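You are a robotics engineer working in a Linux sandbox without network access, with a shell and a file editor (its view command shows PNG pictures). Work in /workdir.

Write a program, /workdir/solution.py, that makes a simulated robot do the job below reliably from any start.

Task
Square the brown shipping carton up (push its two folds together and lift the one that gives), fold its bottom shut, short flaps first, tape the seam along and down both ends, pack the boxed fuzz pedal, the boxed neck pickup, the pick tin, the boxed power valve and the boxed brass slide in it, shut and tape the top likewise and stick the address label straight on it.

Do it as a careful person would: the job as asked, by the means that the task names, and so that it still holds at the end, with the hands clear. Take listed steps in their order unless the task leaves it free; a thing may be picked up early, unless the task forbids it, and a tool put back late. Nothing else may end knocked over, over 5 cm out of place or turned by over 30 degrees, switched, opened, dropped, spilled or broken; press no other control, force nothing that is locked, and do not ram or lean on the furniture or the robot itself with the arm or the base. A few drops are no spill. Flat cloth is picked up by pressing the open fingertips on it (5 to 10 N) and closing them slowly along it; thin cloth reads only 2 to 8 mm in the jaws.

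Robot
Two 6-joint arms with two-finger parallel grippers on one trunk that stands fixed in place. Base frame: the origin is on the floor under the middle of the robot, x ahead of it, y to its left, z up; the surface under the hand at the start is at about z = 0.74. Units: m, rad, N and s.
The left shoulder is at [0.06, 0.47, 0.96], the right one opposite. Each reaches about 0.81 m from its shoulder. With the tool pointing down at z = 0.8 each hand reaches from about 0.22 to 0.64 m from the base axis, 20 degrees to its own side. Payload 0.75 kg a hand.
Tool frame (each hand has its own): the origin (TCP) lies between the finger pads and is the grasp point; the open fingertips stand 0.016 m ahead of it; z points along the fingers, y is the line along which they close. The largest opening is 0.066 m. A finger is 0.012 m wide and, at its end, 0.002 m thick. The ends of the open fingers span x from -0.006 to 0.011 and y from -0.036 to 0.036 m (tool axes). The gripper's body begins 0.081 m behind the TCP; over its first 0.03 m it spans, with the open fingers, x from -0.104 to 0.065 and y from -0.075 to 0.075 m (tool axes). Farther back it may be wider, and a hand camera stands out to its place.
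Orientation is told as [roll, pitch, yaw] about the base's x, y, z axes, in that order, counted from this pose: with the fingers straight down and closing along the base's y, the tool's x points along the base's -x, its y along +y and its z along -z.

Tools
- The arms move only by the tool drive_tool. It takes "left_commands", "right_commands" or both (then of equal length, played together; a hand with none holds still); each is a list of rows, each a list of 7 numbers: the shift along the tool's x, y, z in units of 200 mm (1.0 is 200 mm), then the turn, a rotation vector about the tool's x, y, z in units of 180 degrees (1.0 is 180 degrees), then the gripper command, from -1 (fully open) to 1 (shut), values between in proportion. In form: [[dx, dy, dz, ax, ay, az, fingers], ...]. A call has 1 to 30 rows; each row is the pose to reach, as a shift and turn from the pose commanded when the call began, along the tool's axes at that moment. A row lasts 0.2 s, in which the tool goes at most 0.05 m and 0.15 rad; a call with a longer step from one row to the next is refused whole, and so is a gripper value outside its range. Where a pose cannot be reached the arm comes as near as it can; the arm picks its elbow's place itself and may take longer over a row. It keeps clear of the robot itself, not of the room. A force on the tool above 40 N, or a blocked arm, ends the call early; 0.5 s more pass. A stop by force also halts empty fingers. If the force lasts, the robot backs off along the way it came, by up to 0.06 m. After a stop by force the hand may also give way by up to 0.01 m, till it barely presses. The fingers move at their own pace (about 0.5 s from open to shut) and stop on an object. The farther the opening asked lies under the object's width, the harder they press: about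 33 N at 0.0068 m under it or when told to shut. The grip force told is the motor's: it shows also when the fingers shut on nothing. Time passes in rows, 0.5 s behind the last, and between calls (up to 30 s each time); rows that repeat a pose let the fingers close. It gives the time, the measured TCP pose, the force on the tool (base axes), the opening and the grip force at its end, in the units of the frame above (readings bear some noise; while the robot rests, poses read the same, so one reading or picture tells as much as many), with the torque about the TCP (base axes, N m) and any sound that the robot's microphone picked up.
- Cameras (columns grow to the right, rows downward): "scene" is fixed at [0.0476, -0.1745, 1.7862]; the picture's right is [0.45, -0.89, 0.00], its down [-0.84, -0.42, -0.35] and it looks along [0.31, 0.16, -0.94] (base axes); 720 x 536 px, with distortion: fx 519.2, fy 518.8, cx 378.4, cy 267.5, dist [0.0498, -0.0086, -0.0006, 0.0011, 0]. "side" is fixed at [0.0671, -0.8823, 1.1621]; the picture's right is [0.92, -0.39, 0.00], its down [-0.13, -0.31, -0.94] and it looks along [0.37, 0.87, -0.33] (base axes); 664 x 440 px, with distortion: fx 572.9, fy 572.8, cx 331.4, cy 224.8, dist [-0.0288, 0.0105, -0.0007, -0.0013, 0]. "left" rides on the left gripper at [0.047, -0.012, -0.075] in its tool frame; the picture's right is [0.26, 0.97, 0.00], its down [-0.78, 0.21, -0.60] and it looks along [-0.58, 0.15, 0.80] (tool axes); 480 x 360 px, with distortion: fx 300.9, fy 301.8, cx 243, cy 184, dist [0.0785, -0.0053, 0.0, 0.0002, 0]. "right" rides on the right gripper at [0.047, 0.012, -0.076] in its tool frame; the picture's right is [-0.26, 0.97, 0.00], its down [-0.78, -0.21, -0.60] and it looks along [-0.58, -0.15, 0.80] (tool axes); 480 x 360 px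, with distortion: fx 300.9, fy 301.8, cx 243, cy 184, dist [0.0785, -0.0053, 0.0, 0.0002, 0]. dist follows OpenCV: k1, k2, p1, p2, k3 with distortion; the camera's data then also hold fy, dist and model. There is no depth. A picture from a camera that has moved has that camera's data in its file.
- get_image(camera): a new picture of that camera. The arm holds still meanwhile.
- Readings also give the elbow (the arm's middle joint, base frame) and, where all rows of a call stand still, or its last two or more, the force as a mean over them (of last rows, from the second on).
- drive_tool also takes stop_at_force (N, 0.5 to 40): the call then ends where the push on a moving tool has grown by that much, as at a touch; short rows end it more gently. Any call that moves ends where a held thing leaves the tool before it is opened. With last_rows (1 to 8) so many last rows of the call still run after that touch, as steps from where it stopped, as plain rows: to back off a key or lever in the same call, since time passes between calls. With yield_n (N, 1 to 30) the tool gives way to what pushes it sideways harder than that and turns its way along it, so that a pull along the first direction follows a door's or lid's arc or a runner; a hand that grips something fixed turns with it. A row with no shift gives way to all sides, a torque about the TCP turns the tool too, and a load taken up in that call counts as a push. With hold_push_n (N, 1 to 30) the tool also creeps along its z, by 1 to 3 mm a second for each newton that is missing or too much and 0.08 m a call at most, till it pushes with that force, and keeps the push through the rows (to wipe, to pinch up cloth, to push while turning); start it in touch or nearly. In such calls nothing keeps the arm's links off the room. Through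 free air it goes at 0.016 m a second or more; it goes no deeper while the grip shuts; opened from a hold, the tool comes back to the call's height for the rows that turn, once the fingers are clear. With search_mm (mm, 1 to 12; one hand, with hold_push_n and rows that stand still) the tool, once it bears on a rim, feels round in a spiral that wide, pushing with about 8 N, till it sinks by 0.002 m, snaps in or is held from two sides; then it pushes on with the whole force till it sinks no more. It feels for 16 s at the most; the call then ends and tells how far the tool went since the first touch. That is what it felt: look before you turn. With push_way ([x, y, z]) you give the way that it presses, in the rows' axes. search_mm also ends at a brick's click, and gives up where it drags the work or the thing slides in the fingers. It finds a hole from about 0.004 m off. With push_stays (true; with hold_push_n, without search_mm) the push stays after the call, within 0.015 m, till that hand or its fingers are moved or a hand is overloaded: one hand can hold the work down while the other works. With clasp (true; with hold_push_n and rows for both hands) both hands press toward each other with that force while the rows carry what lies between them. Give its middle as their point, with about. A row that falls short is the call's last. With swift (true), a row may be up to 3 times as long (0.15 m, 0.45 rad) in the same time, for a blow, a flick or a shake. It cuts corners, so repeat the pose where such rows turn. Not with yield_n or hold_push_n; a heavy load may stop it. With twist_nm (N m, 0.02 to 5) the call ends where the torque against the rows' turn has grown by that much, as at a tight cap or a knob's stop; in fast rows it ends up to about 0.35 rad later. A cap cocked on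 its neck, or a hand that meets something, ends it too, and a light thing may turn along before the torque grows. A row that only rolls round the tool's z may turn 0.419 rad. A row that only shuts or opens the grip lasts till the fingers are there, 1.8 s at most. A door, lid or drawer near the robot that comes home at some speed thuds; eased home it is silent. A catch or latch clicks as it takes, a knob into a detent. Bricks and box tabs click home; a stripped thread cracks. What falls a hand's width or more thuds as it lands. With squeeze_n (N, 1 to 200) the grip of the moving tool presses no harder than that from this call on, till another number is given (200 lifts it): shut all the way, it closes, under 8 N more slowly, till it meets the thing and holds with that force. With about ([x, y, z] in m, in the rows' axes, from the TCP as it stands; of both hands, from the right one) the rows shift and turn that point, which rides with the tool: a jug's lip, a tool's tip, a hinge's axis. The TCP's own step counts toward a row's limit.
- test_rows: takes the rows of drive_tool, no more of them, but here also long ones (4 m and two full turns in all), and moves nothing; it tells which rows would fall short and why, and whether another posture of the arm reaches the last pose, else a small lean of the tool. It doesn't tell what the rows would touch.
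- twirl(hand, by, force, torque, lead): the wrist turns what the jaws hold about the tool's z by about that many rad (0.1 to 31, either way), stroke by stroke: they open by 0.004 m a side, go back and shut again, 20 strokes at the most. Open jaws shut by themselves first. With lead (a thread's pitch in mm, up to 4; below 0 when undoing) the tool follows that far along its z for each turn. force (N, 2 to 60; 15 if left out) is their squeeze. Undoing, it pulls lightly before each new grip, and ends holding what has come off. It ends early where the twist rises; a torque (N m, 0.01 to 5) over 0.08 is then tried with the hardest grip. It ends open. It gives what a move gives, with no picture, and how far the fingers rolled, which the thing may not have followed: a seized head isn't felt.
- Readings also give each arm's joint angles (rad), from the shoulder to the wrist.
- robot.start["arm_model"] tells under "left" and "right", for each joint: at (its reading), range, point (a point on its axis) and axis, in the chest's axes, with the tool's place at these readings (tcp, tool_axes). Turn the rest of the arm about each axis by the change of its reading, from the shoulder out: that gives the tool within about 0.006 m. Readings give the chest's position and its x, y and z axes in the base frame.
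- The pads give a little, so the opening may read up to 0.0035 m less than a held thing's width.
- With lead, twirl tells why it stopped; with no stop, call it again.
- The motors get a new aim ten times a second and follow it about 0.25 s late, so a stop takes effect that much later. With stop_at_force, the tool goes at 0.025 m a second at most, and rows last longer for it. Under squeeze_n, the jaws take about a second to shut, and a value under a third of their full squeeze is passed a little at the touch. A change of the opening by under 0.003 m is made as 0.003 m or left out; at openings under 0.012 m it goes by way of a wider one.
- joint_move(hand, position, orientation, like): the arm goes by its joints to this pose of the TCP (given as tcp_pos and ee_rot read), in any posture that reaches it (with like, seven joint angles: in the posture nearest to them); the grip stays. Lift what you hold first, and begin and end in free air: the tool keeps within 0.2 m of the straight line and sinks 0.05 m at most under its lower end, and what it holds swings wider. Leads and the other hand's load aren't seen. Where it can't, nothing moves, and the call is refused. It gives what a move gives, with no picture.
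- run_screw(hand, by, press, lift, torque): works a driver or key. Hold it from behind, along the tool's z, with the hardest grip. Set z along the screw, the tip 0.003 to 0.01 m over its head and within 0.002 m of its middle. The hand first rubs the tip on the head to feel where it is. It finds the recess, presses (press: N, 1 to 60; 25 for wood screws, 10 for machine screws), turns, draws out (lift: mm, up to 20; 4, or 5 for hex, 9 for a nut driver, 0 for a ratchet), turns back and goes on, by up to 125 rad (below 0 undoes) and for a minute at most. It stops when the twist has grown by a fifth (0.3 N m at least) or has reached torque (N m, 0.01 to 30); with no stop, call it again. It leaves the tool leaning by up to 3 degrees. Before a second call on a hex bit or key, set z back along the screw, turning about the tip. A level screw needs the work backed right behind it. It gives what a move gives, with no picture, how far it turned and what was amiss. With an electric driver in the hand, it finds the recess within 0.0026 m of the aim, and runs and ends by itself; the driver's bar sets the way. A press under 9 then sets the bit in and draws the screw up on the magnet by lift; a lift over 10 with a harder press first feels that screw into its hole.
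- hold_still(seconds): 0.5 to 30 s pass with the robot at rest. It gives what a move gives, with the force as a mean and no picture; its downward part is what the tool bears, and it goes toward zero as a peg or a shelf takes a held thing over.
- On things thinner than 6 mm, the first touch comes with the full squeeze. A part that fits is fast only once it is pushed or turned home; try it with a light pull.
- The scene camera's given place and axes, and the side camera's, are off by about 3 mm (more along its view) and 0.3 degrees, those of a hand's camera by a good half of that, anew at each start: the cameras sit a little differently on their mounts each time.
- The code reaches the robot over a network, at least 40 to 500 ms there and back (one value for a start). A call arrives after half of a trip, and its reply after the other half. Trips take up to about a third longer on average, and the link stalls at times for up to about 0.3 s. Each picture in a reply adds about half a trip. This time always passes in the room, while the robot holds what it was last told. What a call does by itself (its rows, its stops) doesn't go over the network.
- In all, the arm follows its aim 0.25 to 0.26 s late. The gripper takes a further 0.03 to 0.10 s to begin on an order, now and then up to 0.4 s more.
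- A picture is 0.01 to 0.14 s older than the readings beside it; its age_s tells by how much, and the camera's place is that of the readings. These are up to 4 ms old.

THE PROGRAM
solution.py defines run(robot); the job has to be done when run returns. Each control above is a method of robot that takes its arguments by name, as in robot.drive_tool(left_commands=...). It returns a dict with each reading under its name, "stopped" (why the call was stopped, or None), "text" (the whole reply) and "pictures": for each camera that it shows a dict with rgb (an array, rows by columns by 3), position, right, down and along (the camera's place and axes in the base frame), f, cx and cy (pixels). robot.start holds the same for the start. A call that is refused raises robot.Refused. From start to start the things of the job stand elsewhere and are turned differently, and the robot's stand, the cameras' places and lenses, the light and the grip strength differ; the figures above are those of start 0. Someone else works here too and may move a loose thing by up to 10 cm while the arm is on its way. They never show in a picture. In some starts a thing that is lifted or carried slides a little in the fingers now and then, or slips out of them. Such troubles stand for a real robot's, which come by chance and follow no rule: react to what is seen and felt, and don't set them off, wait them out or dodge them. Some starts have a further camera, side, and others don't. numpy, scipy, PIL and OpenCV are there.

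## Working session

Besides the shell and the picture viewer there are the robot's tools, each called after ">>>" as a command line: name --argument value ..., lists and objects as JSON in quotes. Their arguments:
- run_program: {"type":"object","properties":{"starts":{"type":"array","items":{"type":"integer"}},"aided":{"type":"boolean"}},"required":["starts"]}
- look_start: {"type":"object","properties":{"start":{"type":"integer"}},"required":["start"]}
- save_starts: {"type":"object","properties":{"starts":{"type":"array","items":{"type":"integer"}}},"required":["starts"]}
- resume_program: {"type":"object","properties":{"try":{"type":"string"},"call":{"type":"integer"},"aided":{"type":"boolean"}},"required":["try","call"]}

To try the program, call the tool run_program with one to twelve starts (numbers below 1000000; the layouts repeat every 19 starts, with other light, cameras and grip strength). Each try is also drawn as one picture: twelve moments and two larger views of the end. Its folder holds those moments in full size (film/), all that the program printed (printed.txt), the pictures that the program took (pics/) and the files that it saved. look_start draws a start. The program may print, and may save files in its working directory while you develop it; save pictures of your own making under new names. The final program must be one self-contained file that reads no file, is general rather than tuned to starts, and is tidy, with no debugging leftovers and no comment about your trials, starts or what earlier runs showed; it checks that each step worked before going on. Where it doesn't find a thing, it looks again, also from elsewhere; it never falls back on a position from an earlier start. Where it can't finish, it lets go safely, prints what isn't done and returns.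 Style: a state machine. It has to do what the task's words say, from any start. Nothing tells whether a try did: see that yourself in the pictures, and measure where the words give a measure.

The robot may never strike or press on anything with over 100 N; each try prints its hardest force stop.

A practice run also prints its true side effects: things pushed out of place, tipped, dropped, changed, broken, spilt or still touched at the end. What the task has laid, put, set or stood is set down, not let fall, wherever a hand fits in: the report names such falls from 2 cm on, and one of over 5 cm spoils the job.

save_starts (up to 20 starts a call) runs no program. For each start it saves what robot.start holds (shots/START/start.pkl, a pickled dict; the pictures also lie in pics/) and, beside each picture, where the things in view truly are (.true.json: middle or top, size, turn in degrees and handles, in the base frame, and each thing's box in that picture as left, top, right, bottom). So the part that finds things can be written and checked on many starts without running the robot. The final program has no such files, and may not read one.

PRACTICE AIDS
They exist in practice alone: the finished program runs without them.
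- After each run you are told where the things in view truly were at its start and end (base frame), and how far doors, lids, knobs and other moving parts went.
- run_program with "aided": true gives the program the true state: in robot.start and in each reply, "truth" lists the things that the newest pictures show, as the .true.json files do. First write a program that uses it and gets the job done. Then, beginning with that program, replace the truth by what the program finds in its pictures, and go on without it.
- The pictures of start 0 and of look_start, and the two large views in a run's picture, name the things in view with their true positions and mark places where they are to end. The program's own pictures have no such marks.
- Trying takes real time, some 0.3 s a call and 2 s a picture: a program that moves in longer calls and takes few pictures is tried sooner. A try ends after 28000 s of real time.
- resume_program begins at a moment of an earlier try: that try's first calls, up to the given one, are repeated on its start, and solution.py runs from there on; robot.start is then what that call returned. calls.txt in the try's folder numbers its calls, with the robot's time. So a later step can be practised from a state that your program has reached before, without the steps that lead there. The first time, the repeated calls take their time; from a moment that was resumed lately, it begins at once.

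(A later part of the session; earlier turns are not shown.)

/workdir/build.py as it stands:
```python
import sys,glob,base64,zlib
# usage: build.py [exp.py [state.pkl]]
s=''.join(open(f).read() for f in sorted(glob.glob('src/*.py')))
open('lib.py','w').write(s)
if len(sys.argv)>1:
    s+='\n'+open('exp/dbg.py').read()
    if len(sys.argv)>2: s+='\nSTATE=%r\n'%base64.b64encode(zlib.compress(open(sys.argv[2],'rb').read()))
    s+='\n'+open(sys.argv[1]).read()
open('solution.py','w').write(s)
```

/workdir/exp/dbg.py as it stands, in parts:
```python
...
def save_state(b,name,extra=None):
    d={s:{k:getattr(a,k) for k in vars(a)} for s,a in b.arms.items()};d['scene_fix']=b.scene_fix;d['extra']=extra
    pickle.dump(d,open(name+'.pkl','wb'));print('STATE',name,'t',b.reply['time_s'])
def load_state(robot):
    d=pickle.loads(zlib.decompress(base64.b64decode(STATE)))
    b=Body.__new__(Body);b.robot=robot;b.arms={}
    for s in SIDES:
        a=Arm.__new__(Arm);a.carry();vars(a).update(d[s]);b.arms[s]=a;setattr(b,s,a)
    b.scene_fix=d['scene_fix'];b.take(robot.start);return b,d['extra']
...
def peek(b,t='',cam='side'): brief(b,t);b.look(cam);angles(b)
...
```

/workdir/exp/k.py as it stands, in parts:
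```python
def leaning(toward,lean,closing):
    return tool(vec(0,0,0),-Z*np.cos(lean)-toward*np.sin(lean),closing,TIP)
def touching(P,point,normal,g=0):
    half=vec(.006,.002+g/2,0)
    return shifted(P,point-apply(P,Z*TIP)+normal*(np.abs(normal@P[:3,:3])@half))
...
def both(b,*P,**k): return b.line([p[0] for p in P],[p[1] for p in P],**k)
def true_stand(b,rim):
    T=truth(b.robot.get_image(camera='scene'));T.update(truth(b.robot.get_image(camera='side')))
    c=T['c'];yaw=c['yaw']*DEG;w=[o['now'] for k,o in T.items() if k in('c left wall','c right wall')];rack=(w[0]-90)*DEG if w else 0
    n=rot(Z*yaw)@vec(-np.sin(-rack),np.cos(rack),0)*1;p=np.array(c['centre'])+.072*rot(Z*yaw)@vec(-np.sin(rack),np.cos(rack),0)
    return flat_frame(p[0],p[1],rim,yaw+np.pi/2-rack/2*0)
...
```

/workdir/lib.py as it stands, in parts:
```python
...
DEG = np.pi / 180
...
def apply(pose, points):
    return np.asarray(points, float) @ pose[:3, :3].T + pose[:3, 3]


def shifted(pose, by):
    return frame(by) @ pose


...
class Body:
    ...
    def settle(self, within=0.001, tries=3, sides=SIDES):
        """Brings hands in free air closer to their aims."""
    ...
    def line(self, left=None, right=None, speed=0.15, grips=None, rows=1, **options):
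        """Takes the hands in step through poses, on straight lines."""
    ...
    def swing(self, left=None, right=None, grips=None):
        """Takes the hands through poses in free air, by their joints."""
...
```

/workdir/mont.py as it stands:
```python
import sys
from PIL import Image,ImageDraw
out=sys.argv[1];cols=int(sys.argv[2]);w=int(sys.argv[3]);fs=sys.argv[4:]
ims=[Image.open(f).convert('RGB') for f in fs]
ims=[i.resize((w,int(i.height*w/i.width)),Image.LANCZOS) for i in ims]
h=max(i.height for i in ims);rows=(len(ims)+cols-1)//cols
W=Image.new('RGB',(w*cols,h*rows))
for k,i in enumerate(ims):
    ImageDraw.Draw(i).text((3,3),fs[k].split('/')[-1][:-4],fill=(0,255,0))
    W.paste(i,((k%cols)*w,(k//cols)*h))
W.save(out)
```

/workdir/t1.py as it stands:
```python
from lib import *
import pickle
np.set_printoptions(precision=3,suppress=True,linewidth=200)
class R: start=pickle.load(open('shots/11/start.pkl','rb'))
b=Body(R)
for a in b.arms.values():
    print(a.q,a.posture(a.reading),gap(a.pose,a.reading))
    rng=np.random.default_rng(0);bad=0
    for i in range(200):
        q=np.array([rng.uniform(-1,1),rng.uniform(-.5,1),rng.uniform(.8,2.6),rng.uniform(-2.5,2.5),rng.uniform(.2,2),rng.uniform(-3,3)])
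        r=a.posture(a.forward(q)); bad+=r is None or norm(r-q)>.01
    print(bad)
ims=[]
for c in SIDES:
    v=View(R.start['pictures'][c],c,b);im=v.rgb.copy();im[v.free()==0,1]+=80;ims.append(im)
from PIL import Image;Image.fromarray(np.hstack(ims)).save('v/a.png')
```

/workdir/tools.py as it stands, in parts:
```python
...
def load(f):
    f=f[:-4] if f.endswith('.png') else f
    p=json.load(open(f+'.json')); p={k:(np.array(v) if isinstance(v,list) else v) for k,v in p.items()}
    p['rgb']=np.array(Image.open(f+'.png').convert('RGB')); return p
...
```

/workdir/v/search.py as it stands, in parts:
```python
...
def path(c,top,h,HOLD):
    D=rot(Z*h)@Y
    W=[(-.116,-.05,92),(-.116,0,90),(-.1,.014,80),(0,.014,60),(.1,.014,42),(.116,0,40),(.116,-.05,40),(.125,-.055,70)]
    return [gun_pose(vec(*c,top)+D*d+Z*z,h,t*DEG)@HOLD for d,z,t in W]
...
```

>>> resume_program --try "057_start11" --call 193 --aided true

```text
start 11: the program ran to its end; ended at 221 s after 19 calls; force stops 0; side effects: mo carton back bottom is still touched; mo gun is still touched; picture: runs/060_start11/film.png
truly, at the start (base frame, m): brown shipping carton middle [0.384, 0.023, 0.742], turned -85.0 degrees; boxed fuzz pedal middle [0.515, 0.307, 0.768], turned -88.0 degrees; brown shipping carton inside top [0.339, 0.019, 0.813], turned -85.0 degrees; boxed neck pickup middle [0.432, 0.312, 0.759], turned -93.0 degrees; pick tin middle [0.35, 0.322, 0.754], turned -85.0 degrees; boxed power valve middle [0.495, 0.209, 0.762], turned 1.0 degrees; boxed brass slide middle [0.365, 0.22, 0.759], turned -4.0 degrees; address label middle [0.362, -0.45, 0.815], turned -90.0 degrees; brown shipping carton back bottom flap middle [0.309, -0.124, 0.751], turned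 to 0.0 degrees (shut 90.0, open 0.0); order tray middle [0.43, 0.272, 0.746], turned -90.0 degrees; brown shipping carton right bottom flap middle [0.316, -0.153, 0.744], turned to -0.0 degrees (shut 90.0, open 0.0); brown shipping carton front bottom flap middle [0.298, 0.016, 0.742], turned to 0.0 degrees (shut 90.0, open 0.0); brown shipping carton back wall middle [0.395, -0.117, 0.751], turned to 178.0 degrees (shut 90.0, open 0.0); brown shipping carton left bottom flap middle [0.299, 0.046, 0.748], turned to 0.0 degrees (shut 90.0, open 0.0); brown shipping carton left wall middle [0.381, 0.053, 0.748], turned to 2.0 degrees (shut 90.0, open 0.0); brown shipping carton left top flap middle [0.463, 0.06, 0.748], turned to 0.0 degrees (shut 90.0, open 0.0)
truly, at the end (base frame, m): brown shipping carton middle [0.361, -0.069, 0.861], turned -24.0 degrees; boxed fuzz pedal middle [0.515, 0.307, 0.768], turned -88.0 degrees; brown shipping carton inside top [0.39, -0.003, 0.906], turned -24.0 degrees; boxed neck pickup middle [0.432, 0.312, 0.759], turned -93.0 degrees; pick tin middle [0.35, 0.322, 0.754], turned -85.0 degrees; boxed power valve middle [0.495, 0.209, 0.762], turned 1.0 degrees; boxed brass slide middle [0.365, 0.22, 0.759], turned -4.0 degrees; address label middle [0.362, -0.45, 0.815], turned -90.0 degrees; brown shipping carton back bottom flap middle [0.411, 0.027, 0.912], turned to 90.3 degrees (shut 90.0, open 0.0); red tape gun middle [0.236, 0.066, 0.962], turned -41.0 degrees; brown shipping carton back wall middle [0.425, 0.06, 0.861], turned to 92.7 degrees (shut 90.0, open 0.0); brown shipping carton left bottom flap middle [0.332, 0.021, 0.908], turned to 89.9 degrees (shut 90.0, open 0.0); brown shipping carton front bottom flap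 middle [0.376, -0.036, 0.912], turned to 90.3 degrees (shut 90.0, open 0.0); brown shipping carton right bottom flap middle [0.454, -0.03, 0.908], turned to 89.9 degrees (shut 90.0, open 0.0); brown shipping carton left wall middle [0.3, 0.037, 0.861], turned to 87.3 degrees (shut 90.0, open 0.0); brown shipping carton back top flap middle [0.425, 0.06, 0.775], turned to -0.4 degrees (shut 90.0, open 0.0)
truly, parts that move: brown shipping carton back bottom flap turns from 90 (shut) to 0 (open) degrees: 0 at the start, 0 to 90.3 on the way, 90.3 at the end; brown shipping carton right bottom flap turns from 90 (shut) to 0 (open) degrees: -0 at the start, -0 to 90 on the way, 89.9 at the end; brown shipping carton front bottom flap turns from 90 (shut) to 0 (open) degrees: 0 at the start, 0 to 90.3 on the way, 90.3 at the end; brown shipping carton back wall turns from 90 (shut) to 0 (open) degrees: 178 at the start, 92.7 to 178 on the way, 92.7 at the end; brown shipping carton left bottom flap turns from 90 (shut) to 0 (open) degrees: 0 at the start, 0 to 90 on the way, 89.9 at the end; brown shipping carton left wall turns from 90 (shut) to 0 (open) degrees: 2 at the start, 2 to 87.3 on the way, 87.3 at the end; brown shipping carton left top flap turns from 90 (shut) to 0 (open) degrees: 0 at the start, 0 to 0 on the way, 0 at the end; brown shipping carton back top flap turns from 90 (shut) to 0 (open) degrees: -0.4 at the start, -0.5 to -0.4 on the way, -0.4 at the end
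free roller [-0.     0.125 -0.016] F [ 0.203  0.528 -1.7  ] M 0.41 0.0221
  ! 204.6 heard : rip
F0 roller [-0.001  0.115 -0.019] F [ 5.084  4.562 -7.   ] M 0.33 0.0221
z-0.020 roller [ 0.     0.114 -0.02 ] F [ 1.562  2.885 -0.9  ] M 0.47 0.0221
z-0.026 roller [ 0.     0.114 -0.026] F [ 0.465  2.397 -1.4  ] M 0.43 0.0221
z-0.032 roller [ 0.     0.114 -0.032] F [ 0.77   3.189 -0.9  ] M 0.39 0.0221
z-0.038 roller [ 0.     0.114 -0.038] F [ 1.918  1.839 -1.5  ] M 0.41 0.0221
z-0.044 roller [-0.     0.114 -0.045] F [ 0.243  1.422 -1.5  ] M 0.33 0.0221
z-0.050 roller [ 0.     0.114 -0.049] F [ 0.486  1.858 -0.8  ] M 0.39 0.0221
z-0.060 roller [-0.     0.114 -0.06 ] F [ 1.217  2.184 -2.4  ] M 0.42 0.0221
tilt40 roller [-0.001  0.106 -0.063] F [ 6.27   7.061 -6.1  ] M 0.67 0.0226
tilt55 roller [ 0.001  0.113 -0.059] F [ 4.93   7.121 -5.4  ] M 0.48 0.0226
tilt65 roller [ 0.001  0.121 -0.056] F [ 4.635  8.522 -2.3  ] M 0.44 0.0226
tilt75 roller [ 0.004  0.13  -0.051] F [2.736 8.114 0.7  ] M 0.54 0.0227
off roller [ 0.006  0.148 -0.062] F [1.327 4.641 5.8  ] M 0.13 0.0227
off roller [ 0.008  0.158 -0.074] F [2.108 6.083 5.9  ] M 0.12 0.0222
off roller [ 0.011  0.169 -0.09 ] F [0.086 7.92  8.7  ] M -0.03 0.0219
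  ! 220.9 heard : snap
off roller [ 0.006  0.174 -0.099] F [-3.597  3.653  3.   ] M -0.07 0.0219
```

```bash
cd /workdir; cat exp/t1.py; echo -----; cat exp/s3.py; echo ------; cat exp/f2.py; echo -----; cat exp/cal.py; cat runs/035_start11/printed.txt | cut -c1-190
```

```text
def prongs(c,a,w,beta,tilt=15*DEG):
    out=[]
    for s in(1,-1):
        P=tool(c+s*(w+.006*np.sin(tilt))*a,-s*a*np.cos(tilt)-Z*np.sin(tilt),np.cross(a,Z)*s,TIP)
        if P[2,0]>0: P=P@frame(axes=rot(Z*np.pi))
        out.append(turned(P,a*beta,c))
    return out
def run(robot):
    b,e=load_state(robot)
    a=rot(Z*2*DEG)@Y;f=np.cross(a,Z)
    c=vec(.399,-.051,.742+.1)-a*.019
    hi=prongs(c+Z*.1,a,.15,-45*DEG)
    up=prongs(c+Z*.2,a,.2,-45*DEG)
    b.line(right=tool(vec(.36,-.3,1.02),-Z,Y),left=tool(vec(.33,.25,1.02),-Z,Y),free=True)
    b.swing(*[arm.posture(p,-1) for arm,p in zip(b.arms.values(),up)],grips=dict(left=-1,right=-1));show(b,'flipped')
    b.line(*hi,free=True)
    b.line(*prongs(c,a,.125,-45*DEG),free=True);b.settle();peek(b,'pre')
    b.line(*prongs(c,a,.104,-45*DEG),speed=.03,pushes=dict(left=-a*2,right=a*2));peek(b,'touch')
    F=dict(left=-a*6,right=a*6)
    b.line(*prongs(c,a,.104,-45*DEG),rows=3,pushes=F);peek(b,'clasp')
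    def T(g,up=.015):
        g*=DEG;m=vec(.39,c[1],TABLE+.121*np.sin(g)+.074*np.cos(g)+up)
        return prongs(m+rot(a*g)@Z*.028,a,.104,g-45*DEG)
    for gs in((0,),(15,30,45),(60,75,90)):
        P=[T(g) for g in gs];b.line([p[0] for p in P],[p[1] for p in P],speed=.15,pushes=F);peek(b,gs)
    P=T(90,-.002);b.line(*P,speed=.04,pushes=F);peek(b,'down')
    b.line(shifted(P[0],a*.03),shifted(P[1],-a*.03),speed=.05,free=True);peek(b,'released');save_state(b,'t1');peek(b,'','scene')
-----
def clasp_pose(s,alpha=42*DEG,g=0):
    P=tool(vec(0,0,0),vec(0,-s*np.cos(alpha),-np.sin(alpha)),s*X)
    return P@frame((.006,0,-TIP))
def run(robot):
    b=Body(robot);cal11(b)
    C=flat_frame(.384,.023,TABLE,-85*DEG);u,v=C[:3,0],C[:3,1]
    def H(uu,zz,lean,g=0):
        P=tool(apply(C,(uu,0,zz)),-Z*np.cos(lean*DEG)+u*np.sin(lean*DEG),-u,TIP)
        return shifted(P,P[:3,1]*g/2)
    b.swing(H(-.112,.12,25),H(.25,.12,-15),grips=dict(left=1,right=1))
    b.line(H(-.112,.06,25),H(.25,.06,-15),speed=.1,free=True)
    b.line(H(-.112,.01,25),H(.25,.01,-15),speed=.1,free=True)
    b.line(H(-.112,-.003,25),H(.25,-.003,-15),speed=.03)
    zl,zr=(tip(a)[2]-TABLE for a in b.arms.values())
    zl+=.0012;zr+=.0078;g=.026
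    b.line(H(-.112,zl+.004,25),H(.25,zr+.012,-15),speed=.05,free=True)
    b.line(H(-.108,zl+.003,25),H(.247,zr+.008,-15,g),speed=.05,free=True,grips=dict(right=grip_for(g)))
    b.line(H(-.107,zl,25),H(.246,zr,-15,g),speed=.02,free=True)
    b.settle(.0007);g=b.right.opening
    b.line(H(-.100,zl,25),H(.236,zr,-15,g),speed=.02)
    ul=apply(inv(C),tip(b.left))[0];ur=apply(inv(C),apply(b.right.pose,(0,-g/2,TIP)))[0]
    def at(th,sh=None):
        t=th*DEG;lean=np.interp(th,(55,88),(25,42)) if sh is None else 42
        sh=.11*(1-np.cos(t)) if sh is None else sh
        return H(ul+sh,zl+np.interp(th,(16,45),(0,.004)),lean),H(ur+sh-.14*(1-np.cos(t)),zr+.14*np.sin(t)-.005,-15,g)
    for th,F in((2,8),(4,15),(7,17),(11,17),(16,14),(23,11),(32,8),(45,6),(60,4),(75,3),(88,3)):
        d=unit(vec(.2+.14*np.cos(th*DEG),.14*np.sin(th*DEG)))*F
        if b.line(*at(th),speed=.08,rows=3,pushes=dict(left=u*d[0],right=-u*d[0]-Z*d[1])): return peek(b,'stop')
    peek(b,'90');sh=.11*(1-np.cos(88*DEG))
    A=C@frame((apply(inv(C),tip(b.left))[0]+.003,0,.002),rot(Z*np.pi/2))   # origin at the bottom left corner, x ahead, y left
    y=A[:3,1]
    def CL(s,th,out=0,up=0):
        t=th*DEG;r=np.interp(th,(60,100),(.0135,.021)) if s>0 else .112
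        p=vec(-.01,-.204*(s<0)-r*np.cos(t),r*np.sin(t))+s*.002*vec(0,np.sin(t),np.cos(t))
        return A@frame(p+(0,s*out,up))@clasp_pose(s,g=.054)
    top=H(ur+sh-.14+.003,zr+.139,4,g);press=dict(right=-Z*7)
    b.line(right=top,rows=5,pushes=press)
    b.line(left=[shifted(b.left.aim,y*.03+Z*.04),CL(1,90,.05,.04)],grips=dict(left=grip_for(.054)),free=True);peek(b,'left off')
    b.line(right=shifted(top,y*.03-Z*.002),speed=.05,pushes=dict(right=-Z*7+y*2));peek(b,'over')
    b.line(right=top,speed=.05,pushes=press);peek(b,'back')
    b.line(left=[CL(1,90,.02,-.002),CL(1,90,.001,-.004)],speed=.06,free=True);peek(b,'left in')
    b.line(right=[shifted(at(t,sh)[1],Z*z) for t,z in((75,.005),(60,.008),(50,.03))],speed=.08);peek(b,'let go')
    save_state(b,'s3a')
    b.line(right=[shifted(b.right.aim,u*.03+Z*.01),CL(-1,48,.025,.04)],grips=dict(right=grip_for(.054)),free=True)
    b.line(right=CL(-1,48,.02),speed=.08,free=True);peek(b,'pre')
    d=unit(CL(-1,100)[:3,3]-CL(1,100)[:3,3])
    for ts in((48,60),(70,80),(90,)):
        if b.line([CL(1,max(t,80),0,-.003) for t in ts],[CL(-1,t) for t in ts],speed=.06,pushes=dict(left=d*2,right=-d*2)): return
        peek(b,ts)
    if b.line(CL(1,100),CL(-1,100),speed=.04,rows=4,pushes=dict(left=d*6,right=-d*6)): return
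    peek(b,'100')
    c0=apply(A,(0,-.09,.07));c1=vec(.38,-.03,0)
    def T(gam,up=.015):
        gam*=DEG;p=c0+(c1-c0)*gam/(90*DEG);p[2]=TABLE+.121*np.sin(gam)+.072*np.cos(gam)+up
        return [shifted(turned(CL(s,100),y*gam,c0),p-c0) for s in(1,-1)],dict(left=rot(y*gam)@d*6,right=rot(y*gam)@d*-6)
    for gam in(0,30,60,90):
        P,f=T(gam);b.line(*P,speed=.12,pushes=f);peek(b,gam)
    P,f=T(90,-.002);b.line(*P,speed=.04,pushes=f);peek(b,'down')
    b.line(shifted(P[0],y*.045),shifted(P[1],-y*.045),speed=.05,free=True);peek(b,'released');save_state(b,'s3');peek(b,'','scene')
------
def run(robot):
    b,e=load_state(robot)
    W=flat_frame(.397,-.088,TABLE,1*DEG);x,y=W[:3,0],W[:3,1]
    b.line(left=[shifted(b.left.aim,y*.08+Z*.1),tool(vec(.36,.25,.98),-Z,Y)],free=True)
    P0=b.right.aim
    def at(th): return shifted(P0,y*.14*(np.cos(88*DEG)-np.cos(th*DEG))+Z*.14*(np.sin(th*DEG)-1))
    def lean(P,a): return turned(P,x*a*DEG,apply(P,Z*TIP))
    for th in(100,112,124,136):
        if b.line(right=[lean(at(th-6),(th-94)*.5),lean(at(th),(th-88)*.5)],speed=.06,pushes=dict(right=-Z*3+y*2)): break
        peek(b,th)
    b.line(right=[shifted(b.right.pose,Z*.03-y*.02),shifted(b.right.pose,Z*.09-y*.1)],speed=.05);peek(b,'off')
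    robot.hold_still(seconds=15);peek(b,'later')
    save_state(b,'f2')
-----
def hand_points(pose):
    return apply(pose,[(0,.036,.016),(0,-.036,.016),(0,.075,-.09),(0,-.075,-.09),(-.115,0,-.1),(.065,0,-.08),(0,0,-.2)])
def run(robot):
    b=Body(robot);rng=np.random.default_rng(3);views=[]
    b.swing(*[tool(vec(.33,.47*s,1.05),-Z,Y) for s in(1,-1)]);views.append(b.look('scene'))
    plans={}
    for a in b.arms.values():
        L=[]
        while len(L)<16:
            c=[vec(.42,.3*a.sign,.76),vec(.42,.1*a.sign,.76),vec(.66,0,.83)][len(L)%3]
            along=unit(vec(rng.uniform(-.5,1),-a.sign*rng.uniform(-.3,1.5),-rng.uniform(.1,1)))
            Rm=rot(along*rng.uniform(-1.6,1.6))@tool(vec(0,0,0),along,np.cross(Z,along))[:3,:3]
            al=Rm@vec(-.58,0,.8)
            if al[2]>-.35: continue
            P=frame(c-al*rng.uniform(.28,.4)-Rm@vec(.047,0,-.075),Rm);q=a.posture(P)
            if q is None or a.slack(q)<.1 or q[4]<.35 or abs(q[3])>1.9: continue
            H=hand_points(P)
            if H[:,2].min()<.93 or H[:,0].max()>.52 or (H[:,1]*a.sign).min()<.06 or H[:,0].min()<.12: continue
            L.append(q)
        o=[];cur=a.aim_q
        while L:
            k=int(np.argmin([np.abs(q-cur).max() for q in L]));cur=L.pop(k);o.append(cur)
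        plans[a.side]=o
    log=[]
    for ql,qr in zip(plans['left'],plans['right']):
        s=b.swing(ql,qr)
        if s: show(b,s)
        views+= [b.look('left'),b.look('right')]
        log.append({a.side:(a.q,a.aim_q,a.force,np.array(b.reply[a.side+'_ft_torque'])) for a in b.arms.values()})
    pickle.dump(([vars(v) for v in views],log),open('views.pkl','wb'))
flipped t 47.0   
     left tip [0.39  0.131 1.044] lag [ 2.7 -0.1 -1.7] F [ 0.5 -1.5  1.5] gap 0.0656 q [ 0.45  0.03  2.16 -1.38 -0.93  0.07]
     right tip [ 0.408 -0.27   1.043] lag [-1.1 -0.9 -0.5] F [-0.1  0.   2.5] gap 0.0659 q [-0.03  0.04  2.16 -1.64 -1.37  0.17]
pre t 51.3   | l tip [0.395 0.056 0.841] F [ 1.9 -2.6 -2.6] | r tip [ 0.404 -0.196  0.841] F [-0.1 -1.2 -3.6]
     backW=101 leftW=79 rightW=79 | ([0.399, -0.051, 0.742], -88.0, 0)
touch t 52.8   | l tip [0.397 0.036 0.844] F [-3.   5.2  4. ] | r tip [ 0.407 -0.179  0.844] F [-1.7 -4.4  2.5]
     backW=100 leftW=80 rightW=80 | ([0.402, -0.052, 0.742], -87.0, 0)
clasp t 54.1   | l tip [0.396 0.034 0.844] F [-3.8  7.9  3.9] | r tip [ 0.408 -0.177  0.844] F [-1.5 -6.   3.2]
     backW=95 leftW=85 rightW=85 | ([0.402, -0.061, 0.742], -87.0, 0)
(0,) t 55.0   | l tip [0.385 0.033 0.854] F [ 2.7  2.3 -4.9] | r tip [ 0.394 -0.174  0.857] F [ 3.4 -3.7 -4.7]
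     backW=92 leftW=88 rightW=88 | ([0.39, -0.066, 0.753], -87.0, 1)
(15, 30, 45) t 57.2   | l tip [0.403 0.035 0.912] F [-3.5  6.3 -0.1] | r tip [ 0.411 -0.173  0.912] F [-4.5 -4.2  0.9]
     backW=92 leftW=88 rightW=88 | ([0.338, -0.068, 0.834], -87.0, 42)
(60, 75, 90) t 59.4   | l tip [0.412 0.034 0.877] F [-3.4  5.9  1.5] | r tip [ 0.421 -0.174  0.877] F [-2.8 -4.8  1.9]
     backW=92 leftW=88 rightW=88 | ([0.31, -0.07, 0.86], -86.0, 83)
down t 60.7   | l tip [0.413 0.034 0.862] F [-3.8  6.   4.9] | r tip [ 0.423 -0.174  0.86 ] F [-4.3 -4.6  4. ]
     backW=93 leftW=87 rightW=87 | ([0.313, -0.07, 0.861], -86.0, 90)
released t 62.0   | l tip [0.414 0.066 0.858] F [ 3.9 -1.7 -3. ] | r tip [ 0.423 -0.205  0.858] F [ 3.9  1.5 -3.5]
     backW=93 leftW=87 rightW=87 | ([0.312, -0.07, 0.861], -86.0, 90)
STATE t1 t 62.0
 t 62.0   | l tip [0.414 0.066 0.858] F [ 3.9 -1.7 -3. ] | r tip [ 0.423 -0.205  0.858] F [ 3.9  1.5 -3.5]
     backW=93 leftW=87 rightW=87 | ([0.312, -0.07, 0.861], -86.0, 90)
```

```bash
cd /workdir && cat exp/k.py - > exp/o1.py <<'EOF'
def run(robot):
    b,e=load_state(robot)
    S=true_stand(b,.912);f,a=S[:3,0],S[:3,1]
    def F(phi,side,lift=0,r=.058):
        # side=+1 from outside, -1 from inside; phi inward positive
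        out=[]
        for s in(1,-1):
            o=-s*f;n=side*(o*np.cos(phi*DEG)+Z*np.sin(phi*DEG))
            p=apply(S,(-s*.072,0,0))+r*(Z*np.cos(phi*DEG)-o*np.sin(phi*DEG))+n*(.002+lift)
            out.append(touching(leaning(s*a,33*DEG,-s*f),p,n))
        return out
    b.line(shifted(b.left.aim,Z*.15+a*.05),shifted(b.right.aim,Z*.15-a*.05),free=True)
    b.swing(*[shifted(p,Z*.06) for p in F(0,-1,.02)],grips=dict(left=1,right=1))
    both(b,F(0,-1,.02),free=True);b.settle()
    last=0
    for top in(20,40,60,90):
        n=lambda s:dict(left=(-f*np.cos(top*DEG)-Z*np.sin(top*DEG))*3,right=(f*np.cos(top*DEG)-Z*np.sin(top*DEG))*3)
        both(b,*[F(-p,-1) for p in np.linspace(last,top,4)],speed=.08,pushes=n(0));peek(b,'out%d'%top)
        both(b,F(-top*.5,-1),F(0,-1,.012),speed=.1,free=True);peek(b,'rest');last=top*.3
    save_state(b,'o1')
EOF
python3 build.py exp/o1.py t1.pkl && python3 dry.py
```

```text
dry ok: 24 s, 14 callscall 2 left near singular: q4 2 jump 7 [ 59.  31.  56.  14.  66. 145.]
call 2 right near singular: q4 1 jump 10 [ 38.  26.  65.  29.  73. 120.]
```

>>> resume_program --try "035_start11" --call 62 --aided true

```text
start 11: the program ran to its end; ended at 86 s after 24 calls; force stops 0; side effects: none; picture: runs/061_start11/film.png
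truly, at the start (base frame, m): brown shipping carton middle [0.384, 0.023, 0.742], turned -85.0 degrees; boxed fuzz pedal middle [0.515, 0.307, 0.768], turned -88.0 degrees; brown shipping carton inside top [0.339, 0.019, 0.813], turned -85.0 degrees; boxed neck pickup middle [0.432, 0.312, 0.759], turned -93.0 degrees; pick tin middle [0.35, 0.322, 0.754], turned -85.0 degrees; boxed power valve middle [0.495, 0.209, 0.762], turned 1.0 degrees; boxed brass slide middle [0.365, 0.22, 0.759], turned -4.0 degrees; address label middle [0.362, -0.45, 0.815], turned -90.0 degrees; brown shipping carton back bottom flap middle [0.309, -0.124, 0.751], turned to 0.0 degrees (shut 90.0, open 0.0); order tray middle [0.43, 0.272, 0.746], turned -90.0 degrees; brown shipping carton right bottom flap middle [0.316, -0.153, 0.744], turned to -0.0 degrees (shut 90.0, open 0.0); brown shipping carton front bottom flap middle [0.298, 0.016, 0.742], turned to 0.0 degrees (shut 90.0, open 0.0); brown shipping carton back wall middle [0.395, -0.117, 0.751], turned to 178.0 degrees (shut 90.0, open 0.0); brown shipping carton left bottom flap middle [0.299, 0.046, 0.748], turned to 0.0 degrees (shut 90.0, open 0.0); brown shipping carton left wall middle [0.381, 0.053, 0.748], turned to 2.0 degrees (shut 90.0, open 0.0); brown shipping carton left top flap middle [0.463, 0.06, 0.748], turned to 0.0 degrees (shut 90.0, open 0.0)
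truly, at the end (base frame, m): brown shipping carton middle [0.302, -0.069, 0.861], turned -74.0 degrees; boxed fuzz pedal middle [0.515, 0.307, 0.768], turned -88.0 degrees; brown shipping carton inside top [0.371, -0.049, 0.906], turned -74.0 degrees; boxed neck pickup middle [0.432, 0.312, 0.759], turned -93.0 degrees; pick tin middle [0.35, 0.322, 0.754], turned -85.0 degrees; boxed power valve middle [0.495, 0.209, 0.762], turned 1.0 degrees; boxed brass slide middle [0.365, 0.22, 0.759], turned -4.0 degrees; address label middle [0.362, -0.45, 0.815], turned -90.0 degrees; brown shipping carton back bottom flap middle [0.469, -0.062, 0.938], turned to -42.9 degrees (shut 90.0, open 0.0); brown shipping carton front bottom flap middle [0.282, -0.075, 0.941], turned to -35.1 degrees (shut 90.0, open 0.0); brown shipping carton left bottom flap middle [0.346, 0.028, 0.944], turned to -0.0 degrees (shut 90.0, open 0.0); brown shipping carton right bottom flap middle [0.402, -0.167, 0.944], turned to -0.0 degrees (shut 90.0, open 0.0); brown shipping carton back wall middle [0.446, -0.069, 0.861], turned to 106.9 degrees (shut 90.0, open 0.0); brown shipping carton left wall middle [0.346, 0.028, 0.861], turned to 73.1 degrees (shut 90.0, open 0.0); brown shipping carton right wall middle [0.402, -0.167, 0.861], turned to 73.1 degrees (shut 90.0, open 0.0); brown shipping carton back top flap middle [0.445, -0.069, 0.775], turned to 0.3 degrees (shut 90.0, open 0.0)
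truly, parts that move: brown shipping carton back bottom flap turns from 90 (shut) to 0 (open) degrees: 0 at the start, -87.5 to 0 on the way, -42.9 at the end; brown shipping carton right bottom flap turns from 90 (shut) to 0 (open) degrees: -0 at the start, -0 to -0 on the way, -0 at the end; brown shipping carton front bottom flap turns from 90 (shut) to 0 (open) degrees: 0 at the start, -73.5 to 0 on the way, -35.1 at the end; brown shipping carton back wall turns from 90 (shut) to 0 (open) degrees: 178 at the start, 93.2 to 178 on the way, 106.9 at the end; brown shipping carton left bottom flap turns from 90 (shut) to 0 (open) degrees: 0 at the start, 0 to 0 on the way, -0 at the end; brown shipping carton left wall turns from 90 (shut) to 0 (open) degrees: 2 at the start, 2 to 86.8 on the way, 73.1 at the end; brown shipping carton left top flap turns from 90 (shut) to 0 (open) degrees: 0 at the start, 0 to 0 on the way, 0 at the end; brown shipping carton right wall turns from 90 (shut) to 0 (open) degrees: 86.8 at the start, 70.6 to 86.8 on the way, 73.1 at the end
out20 t 74.8   | l tip [ 0.306 -0.072  0.966] F [ 9.2 -6.6  0.6] | r tip [ 0.465 -0.058  0.968] F [-9.7 -4.5  0.4]
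     backB=-15 backW=103 frontB=-15 frontT=1 leftW=77 rightW=77 | ([0.313, -0.065, 0.861], -77.0, 90)
rest t 75.9   | l tip [ 0.326 -0.072  0.966] F [-2.4  6.8 -0.2] | r tip [ 0.442 -0.064  0.971] F [6.9 3.9 0.7]
     backB=-2 backW=107 frontB=-1 frontT=1 leftW=73 rightW=73 | ([0.311, -0.068, 0.861], -72.0, 90)
out40 t 77.4   | l tip [ 0.295 -0.073  0.963] F [ 8.5 -5.8  1.2] | r tip [ 0.481 -0.055  0.961] F [-12.1  -3.5   3. ]
     backB=-33 backW=109 frontB=-21 leftW=71 rightW=71 | ([0.309, -0.063, 0.861], -73.0, 90)
rest t 78.7   | l tip [ 0.329 -0.072  0.969] F [-3.7  5.  -0.6] | r tip [ 0.44  -0.064  0.97 ] F [5.9 4.7 0.5]
     backB=-13 backW=108 frontB=-7 leftW=72 rightW=72 | ([0.308, -0.068, 0.861], -72.0, 90)
out60 t 80.4   | l tip [ 0.281 -0.075  0.956] F [ 8.1 -5.3  3.8] | r tip [ 0.491 -0.052  0.946] F [-11.   -3.5   1.7]
     backB=-54 backW=109 frontB=-37 leftW=71 rightW=71 | ([0.307, -0.062, 0.861], -73.0, 90)
rest t 81.9   | l tip [ 0.329 -0.074  0.97 ] F [-3.3  6.2 -1.2] | r tip [ 0.44  -0.065  0.97 ] F [5.7 5.  0.2]
     backB=-24 backW=107 frontB=-16 leftW=73 rightW=73 | ([0.306, -0.069, 0.861], -73.0, 90)
out90 t 84.0   | l tip [ 0.27  -0.076  0.925] F [ 4.2 -1.1  7.2] | r tip [ 0.506 -0.054  0.916] F [-8.7 -4.   4. ]
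     backB=-88 backT=1 backW=107 frontB=-74 leftW=73 rightW=73 | ([0.307, -0.069, 0.861], -73.0, 90)
rest t 85.7   | l tip [ 0.327 -0.072  0.972] F [-4.4  6.2 -1.2] | r tip [ 0.44  -0.066  0.97 ] F [5.7 2.8 0.3]
     backB=-43 backW=107 frontB=-35 leftW=73 rightW=73 | ([0.302, -0.069, 0.861], -74.0, 90)
STATE o1 t 85.7
```

```bash
cd /workdir
cat exp/s1.py; cut -c1-150 runs/019_start11/printed.txt | tail -22; python3 - <<'EOF'
import json,glob,numpy as np
for s in range(19):
    T={}
    for f in glob.glob('shots/%d/pics/*.true.json'%s):
        for o in json.load(open(f))['things']: T[o['name']]=o
    t=np.array(T['order tray']['centre']);c=T['brown shipping carton'];y=np.radians(c['yaw']);m=np.array(c['centre'])+.072*np.array([np.cos(y),np.sin(y),0])
    g=T.get('red tape gun');import os
    print(s,'T',t[:2],T['order tray']['yaw'],'flat',m[:2].round(3),(m-t)[:2].round(3),c['yaw'],'gun',g and ((np.array(g['centre'])-t)[:2].round(3),g['yaw']),'label',T.get('address label',{}).get('yaw'),'side' if os.path.exists('shots/%d/pics/000_side.png'%s) else '')
EOF
```

```text
def tip(a): return apply(a.pose,Z*TIP)
def run(robot):
    b=Body(robot);cal11(b)
    C=flat_frame(.384,.023,TABLE,-85*DEG);u,v=C[:3,0],C[:3,1]
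    def H(uu,zz,lean,g=0):
        P=tool(apply(C,(uu,0,zz)),-Z*np.cos(lean*DEG)+u*np.sin(lean*DEG),-u,TIP)
        return shifted(P,P[:3,1]*g/2)
    def look(t=''): brief(b,t);b.look('side');angles(b)
    b.swing(H(-.112,.12,25),H(.25,.12,-15),grips=dict(left=1,right=1))
    b.line(H(-.112,.06,25),H(.25,.06,-15),speed=.1,free=True)
    b.line(H(-.112,.01,25),H(.25,.01,-15),speed=.1,free=True)
    b.line(H(-.112,-.003,25),H(.25,-.003,-15),speed=.03);brief(b,'table')
    zl,zr=(tip(a)[2]-TABLE for a in b.arms.values())
    zl+=.0012;zr+=.0078;g=.026
    b.line(H(-.112,zl+.004,25),H(.25,zr+.012,-15),speed=.05,free=True)
    b.line(H(-.108,zl+.003,25),H(.247,zr+.008,-15,g),speed=.05,free=True,grips=dict(right=grip_for(g)))
    b.line(H(-.107,zl,25),H(.246,zr,-15,g),speed=.02,free=True)
    b.settle(.0007);g=b.right.opening
    b.line(H(-.100,zl,25),H(.236,zr,-15,g),speed=.02);brief(b,'touch')
    ul=apply(inv(C),tip(b.left))[0];ur=apply(inv(C),apply(b.right.pose,(0,-g/2,TIP)))[0];print(ul,ur,g)
    def go(th,F,rl=-15,down=0):
        t=th*DEG;sh=.12*(1-np.cos(t));lean=np.interp(th,(50,88),(25,44))
        d=unit(vec(.2+.14*np.cos(t),.14*np.sin(t)))*F
        return b.line(H(ul+sh,zl,lean),H(ur+sh-.14*(1-np.cos(t)),zr+.14*np.sin(t)-.005,rl,g),speed=.08,rows=3,pushes=dict(left=u*d[0]-Z*1,right=-u*d[0]-Z*(d[1]+down)))
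    for th,F in((2,8),(4,15),(7,17),(11,17),(16,14),(23,11),(32,8),(45,6),(60,5),(75,4),(90,4)):
        if go(th,F): return look('stop')
        if th in(11,90): look(th)
    top=H(ur-.02,zr+.139,4,g)
    b.line(right=top,rows=5,pushes=dict(right=-Z*7-u*1));look('press')
    b.line(left=shifted(b.left.aim,-u*.02+Z*.03),free=True);look('left off')
    save_state(b,'s1',dict(C=C))
    b.look('scene');angles(b)
table t 5.9   | l tip [0.375 0.134 0.739] F [-2.7  2.5  2.2] | r tip [ 0.406 -0.226  0.739] F [-3.7 -3.9  7.3]
touch t 12.8   | l tip [0.375 0.124 0.739] F [-3.9  3.5  1.5] | r tip [ 0.405 -0.202  0.751] F [-3.6 -3.8  1.5]
-0.10131883329870167 0.23894190411446448 0.0259
11 t 17.5   | l tip [0.374 0.121 0.74 ] F [-4.3 18.8  1.1] | r tip [ 0.402 -0.201  0.77 ] F [  0.3 -15.8  -2.7]
     backW=170 leftW=10 | ([0.382, 0.023, 0.743], -85.0, 1)
90 t 25.9   | l tip [0.397 0.015 0.738] F [-5.2 14.3 10.2] | r tip [ 0.4   -0.182  0.885] F [-0.4 -2.6 -0.7]
     backW=92 leftW=88 rightW=88 | ([0.398, -0.086, 0.743], -89.0, 1)
press t 27.6   | l tip [0.397 0.012 0.738] F [-2.6 10.3  5.7] | r tip [ 0.4   -0.182  0.887] F [-4.6 -4.4 10.9]
     backW=92 leftW=88 rightW=88 | ([0.397, -0.088, 0.743], -89.0, 1)
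left off t 28.7   | l tip [0.385 0.026 0.767] F [ 2.  -2.5 -3.5] | r tip [ 0.4   -0.182  0.887] F [-5.5 -5.3 12. ]
     backW=92 leftW=88 rightW=88 | ([0.397, -0.088, 0.742], -89.0, 0)
STATE s1 t 28.7
     backW=92 leftW=88 rightW=88 | ([0.397, -0.088, 0.742], -89.0, 0)
0 T [0.33  0.322] -90.0 flat [0.32  0.008] [-0.01  -0.314] -97.0 gun (array([-0.002, -0.568]), 6.0) label -90.0 side
1 T [0.43  0.272] -90.0 flat [ 0.405 -0.044] [-0.025 -0.316] -65.0 gun None label -90.0 side
2 T [0.38  0.222] -90.0 flat [ 0.353 -0.092] [-0.027 -0.314] -77.0 gun None label -90.0 sideTraceback (most recent call last):
  File "<stdin>", line 6, in <module>
KeyError: 'order tray'
```

```bash
cd /workdir && python3 - <<'EOF'
import json,glob,numpy as np,os
for s in range(19):
    T={}
    for f in glob.glob('shots/%d/pics/*.true.json'%s):
        for o in json.load(open(f))['things']: T[o['name']]=o
    if 'order tray' in T: t=np.array(T['order tray']['centre'])
    elif 'address label' in T: t=np.array(T['address label']['centre'])+(.068,.722,0)
    else: print(s,list(T));continue
    c=T.get('brown shipping carton')
    if not c: print(s,'no carton');continue
    y=np.radians(c['yaw']);m=np.array(c['centre'])+.072*np.array([np.cos(y),np.sin(y),0])
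    g=T.get('red tape gun')
    print(s,'T',t[:2].round(3),'flat',m[:2].round(3),(m-t)[:2].round(3),c['yaw'],'gun',g and ((np.array(g['centre'])-t)[:2].round(3),g['yaw']),'label',T.get('address label',{}).get('yaw'),'side' if os.path.exists('shots/%d/pics/000_side.png'%s) else '')
EOF
python3 mont.py v/m.png 3 480 shots/{0,1,2,3,5,6,8,13,17}/pics/000_scene.png
```

```text
0 T [0.33  0.322] flat [0.32  0.008] [-0.01  -0.314] -97.0 gun (array([-0.002, -0.568]), 6.0) label -90.0 side
1 T [0.43  0.272] flat [ 0.405 -0.044] [-0.025 -0.316] -65.0 gun None label -90.0 side
2 T [0.38  0.222] flat [ 0.353 -0.092] [-0.027 -0.314] -77.0 gun None label -90.0 side
3 no carton
4 T [0.48  0.322] flat [0.494 0.006] [ 0.014 -0.316] -85.0 gun None label -90.0 side
5 T [0.33  0.372] flat [0.364 0.046] [ 0.034 -0.326] -74.0 gun None label -90.0 side
6 T [0.33  0.372] flat [0.311 0.054] [-0.019 -0.318] -116.0 gun None label -90.0 side
7 T [0.43  0.272] flat [ 0.429 -0.05 ] [-0.001 -0.322] -90.0 gun None label -90.0 side
8 T [0.43  0.422] flat [0.428 0.094] [-0.002 -0.328] -70.0 gun (array([ 0.   , -0.569]), 6.0) label -90.0 side
9 T [0.33  0.272] flat [ 0.342 -0.081] [ 0.012 -0.353] -79.0 gun None label -90.0 side
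10 T [0.43  0.372] flat [0.417 0.025] [-0.013 -0.347] -91.0 gun (array([ 0.013, -0.579]), 0.0) label -90.0 side
11 T [0.43  0.272] flat [ 0.39  -0.049] [-0.04  -0.321] -85.0 gun None label -90.0 side
12 T [0.33  0.272] flat [ 0.33  -0.062] [-0.    -0.334] -75.0 gun None label -90.0 side
13 T [0.43  0.222] flat [ 0.444 -0.083] [ 0.014 -0.305] -88.0 gun None label -90.0 side
14 T [0.43  0.322] flat [0.406 0.005] [-0.024 -0.317] -67.0 gun None label -90.0 side
15 no carton
16 T [0.33  0.372] flat [0.288 0.056] [-0.042 -0.316] -73.0 gun None label -90.0 side
17 T [0.43  0.422] flat [0.41  0.108] [-0.02  -0.314] -90.0 gun (array([ 0.01 , -0.577]), 5.0) label -90.0 side
18 T [0.43  0.422] flat [0.41  0.108] [-0.02  -0.314] -90.0 gun (array([ 0.01 , -0.577]), 5.0) label -90.0 side
```

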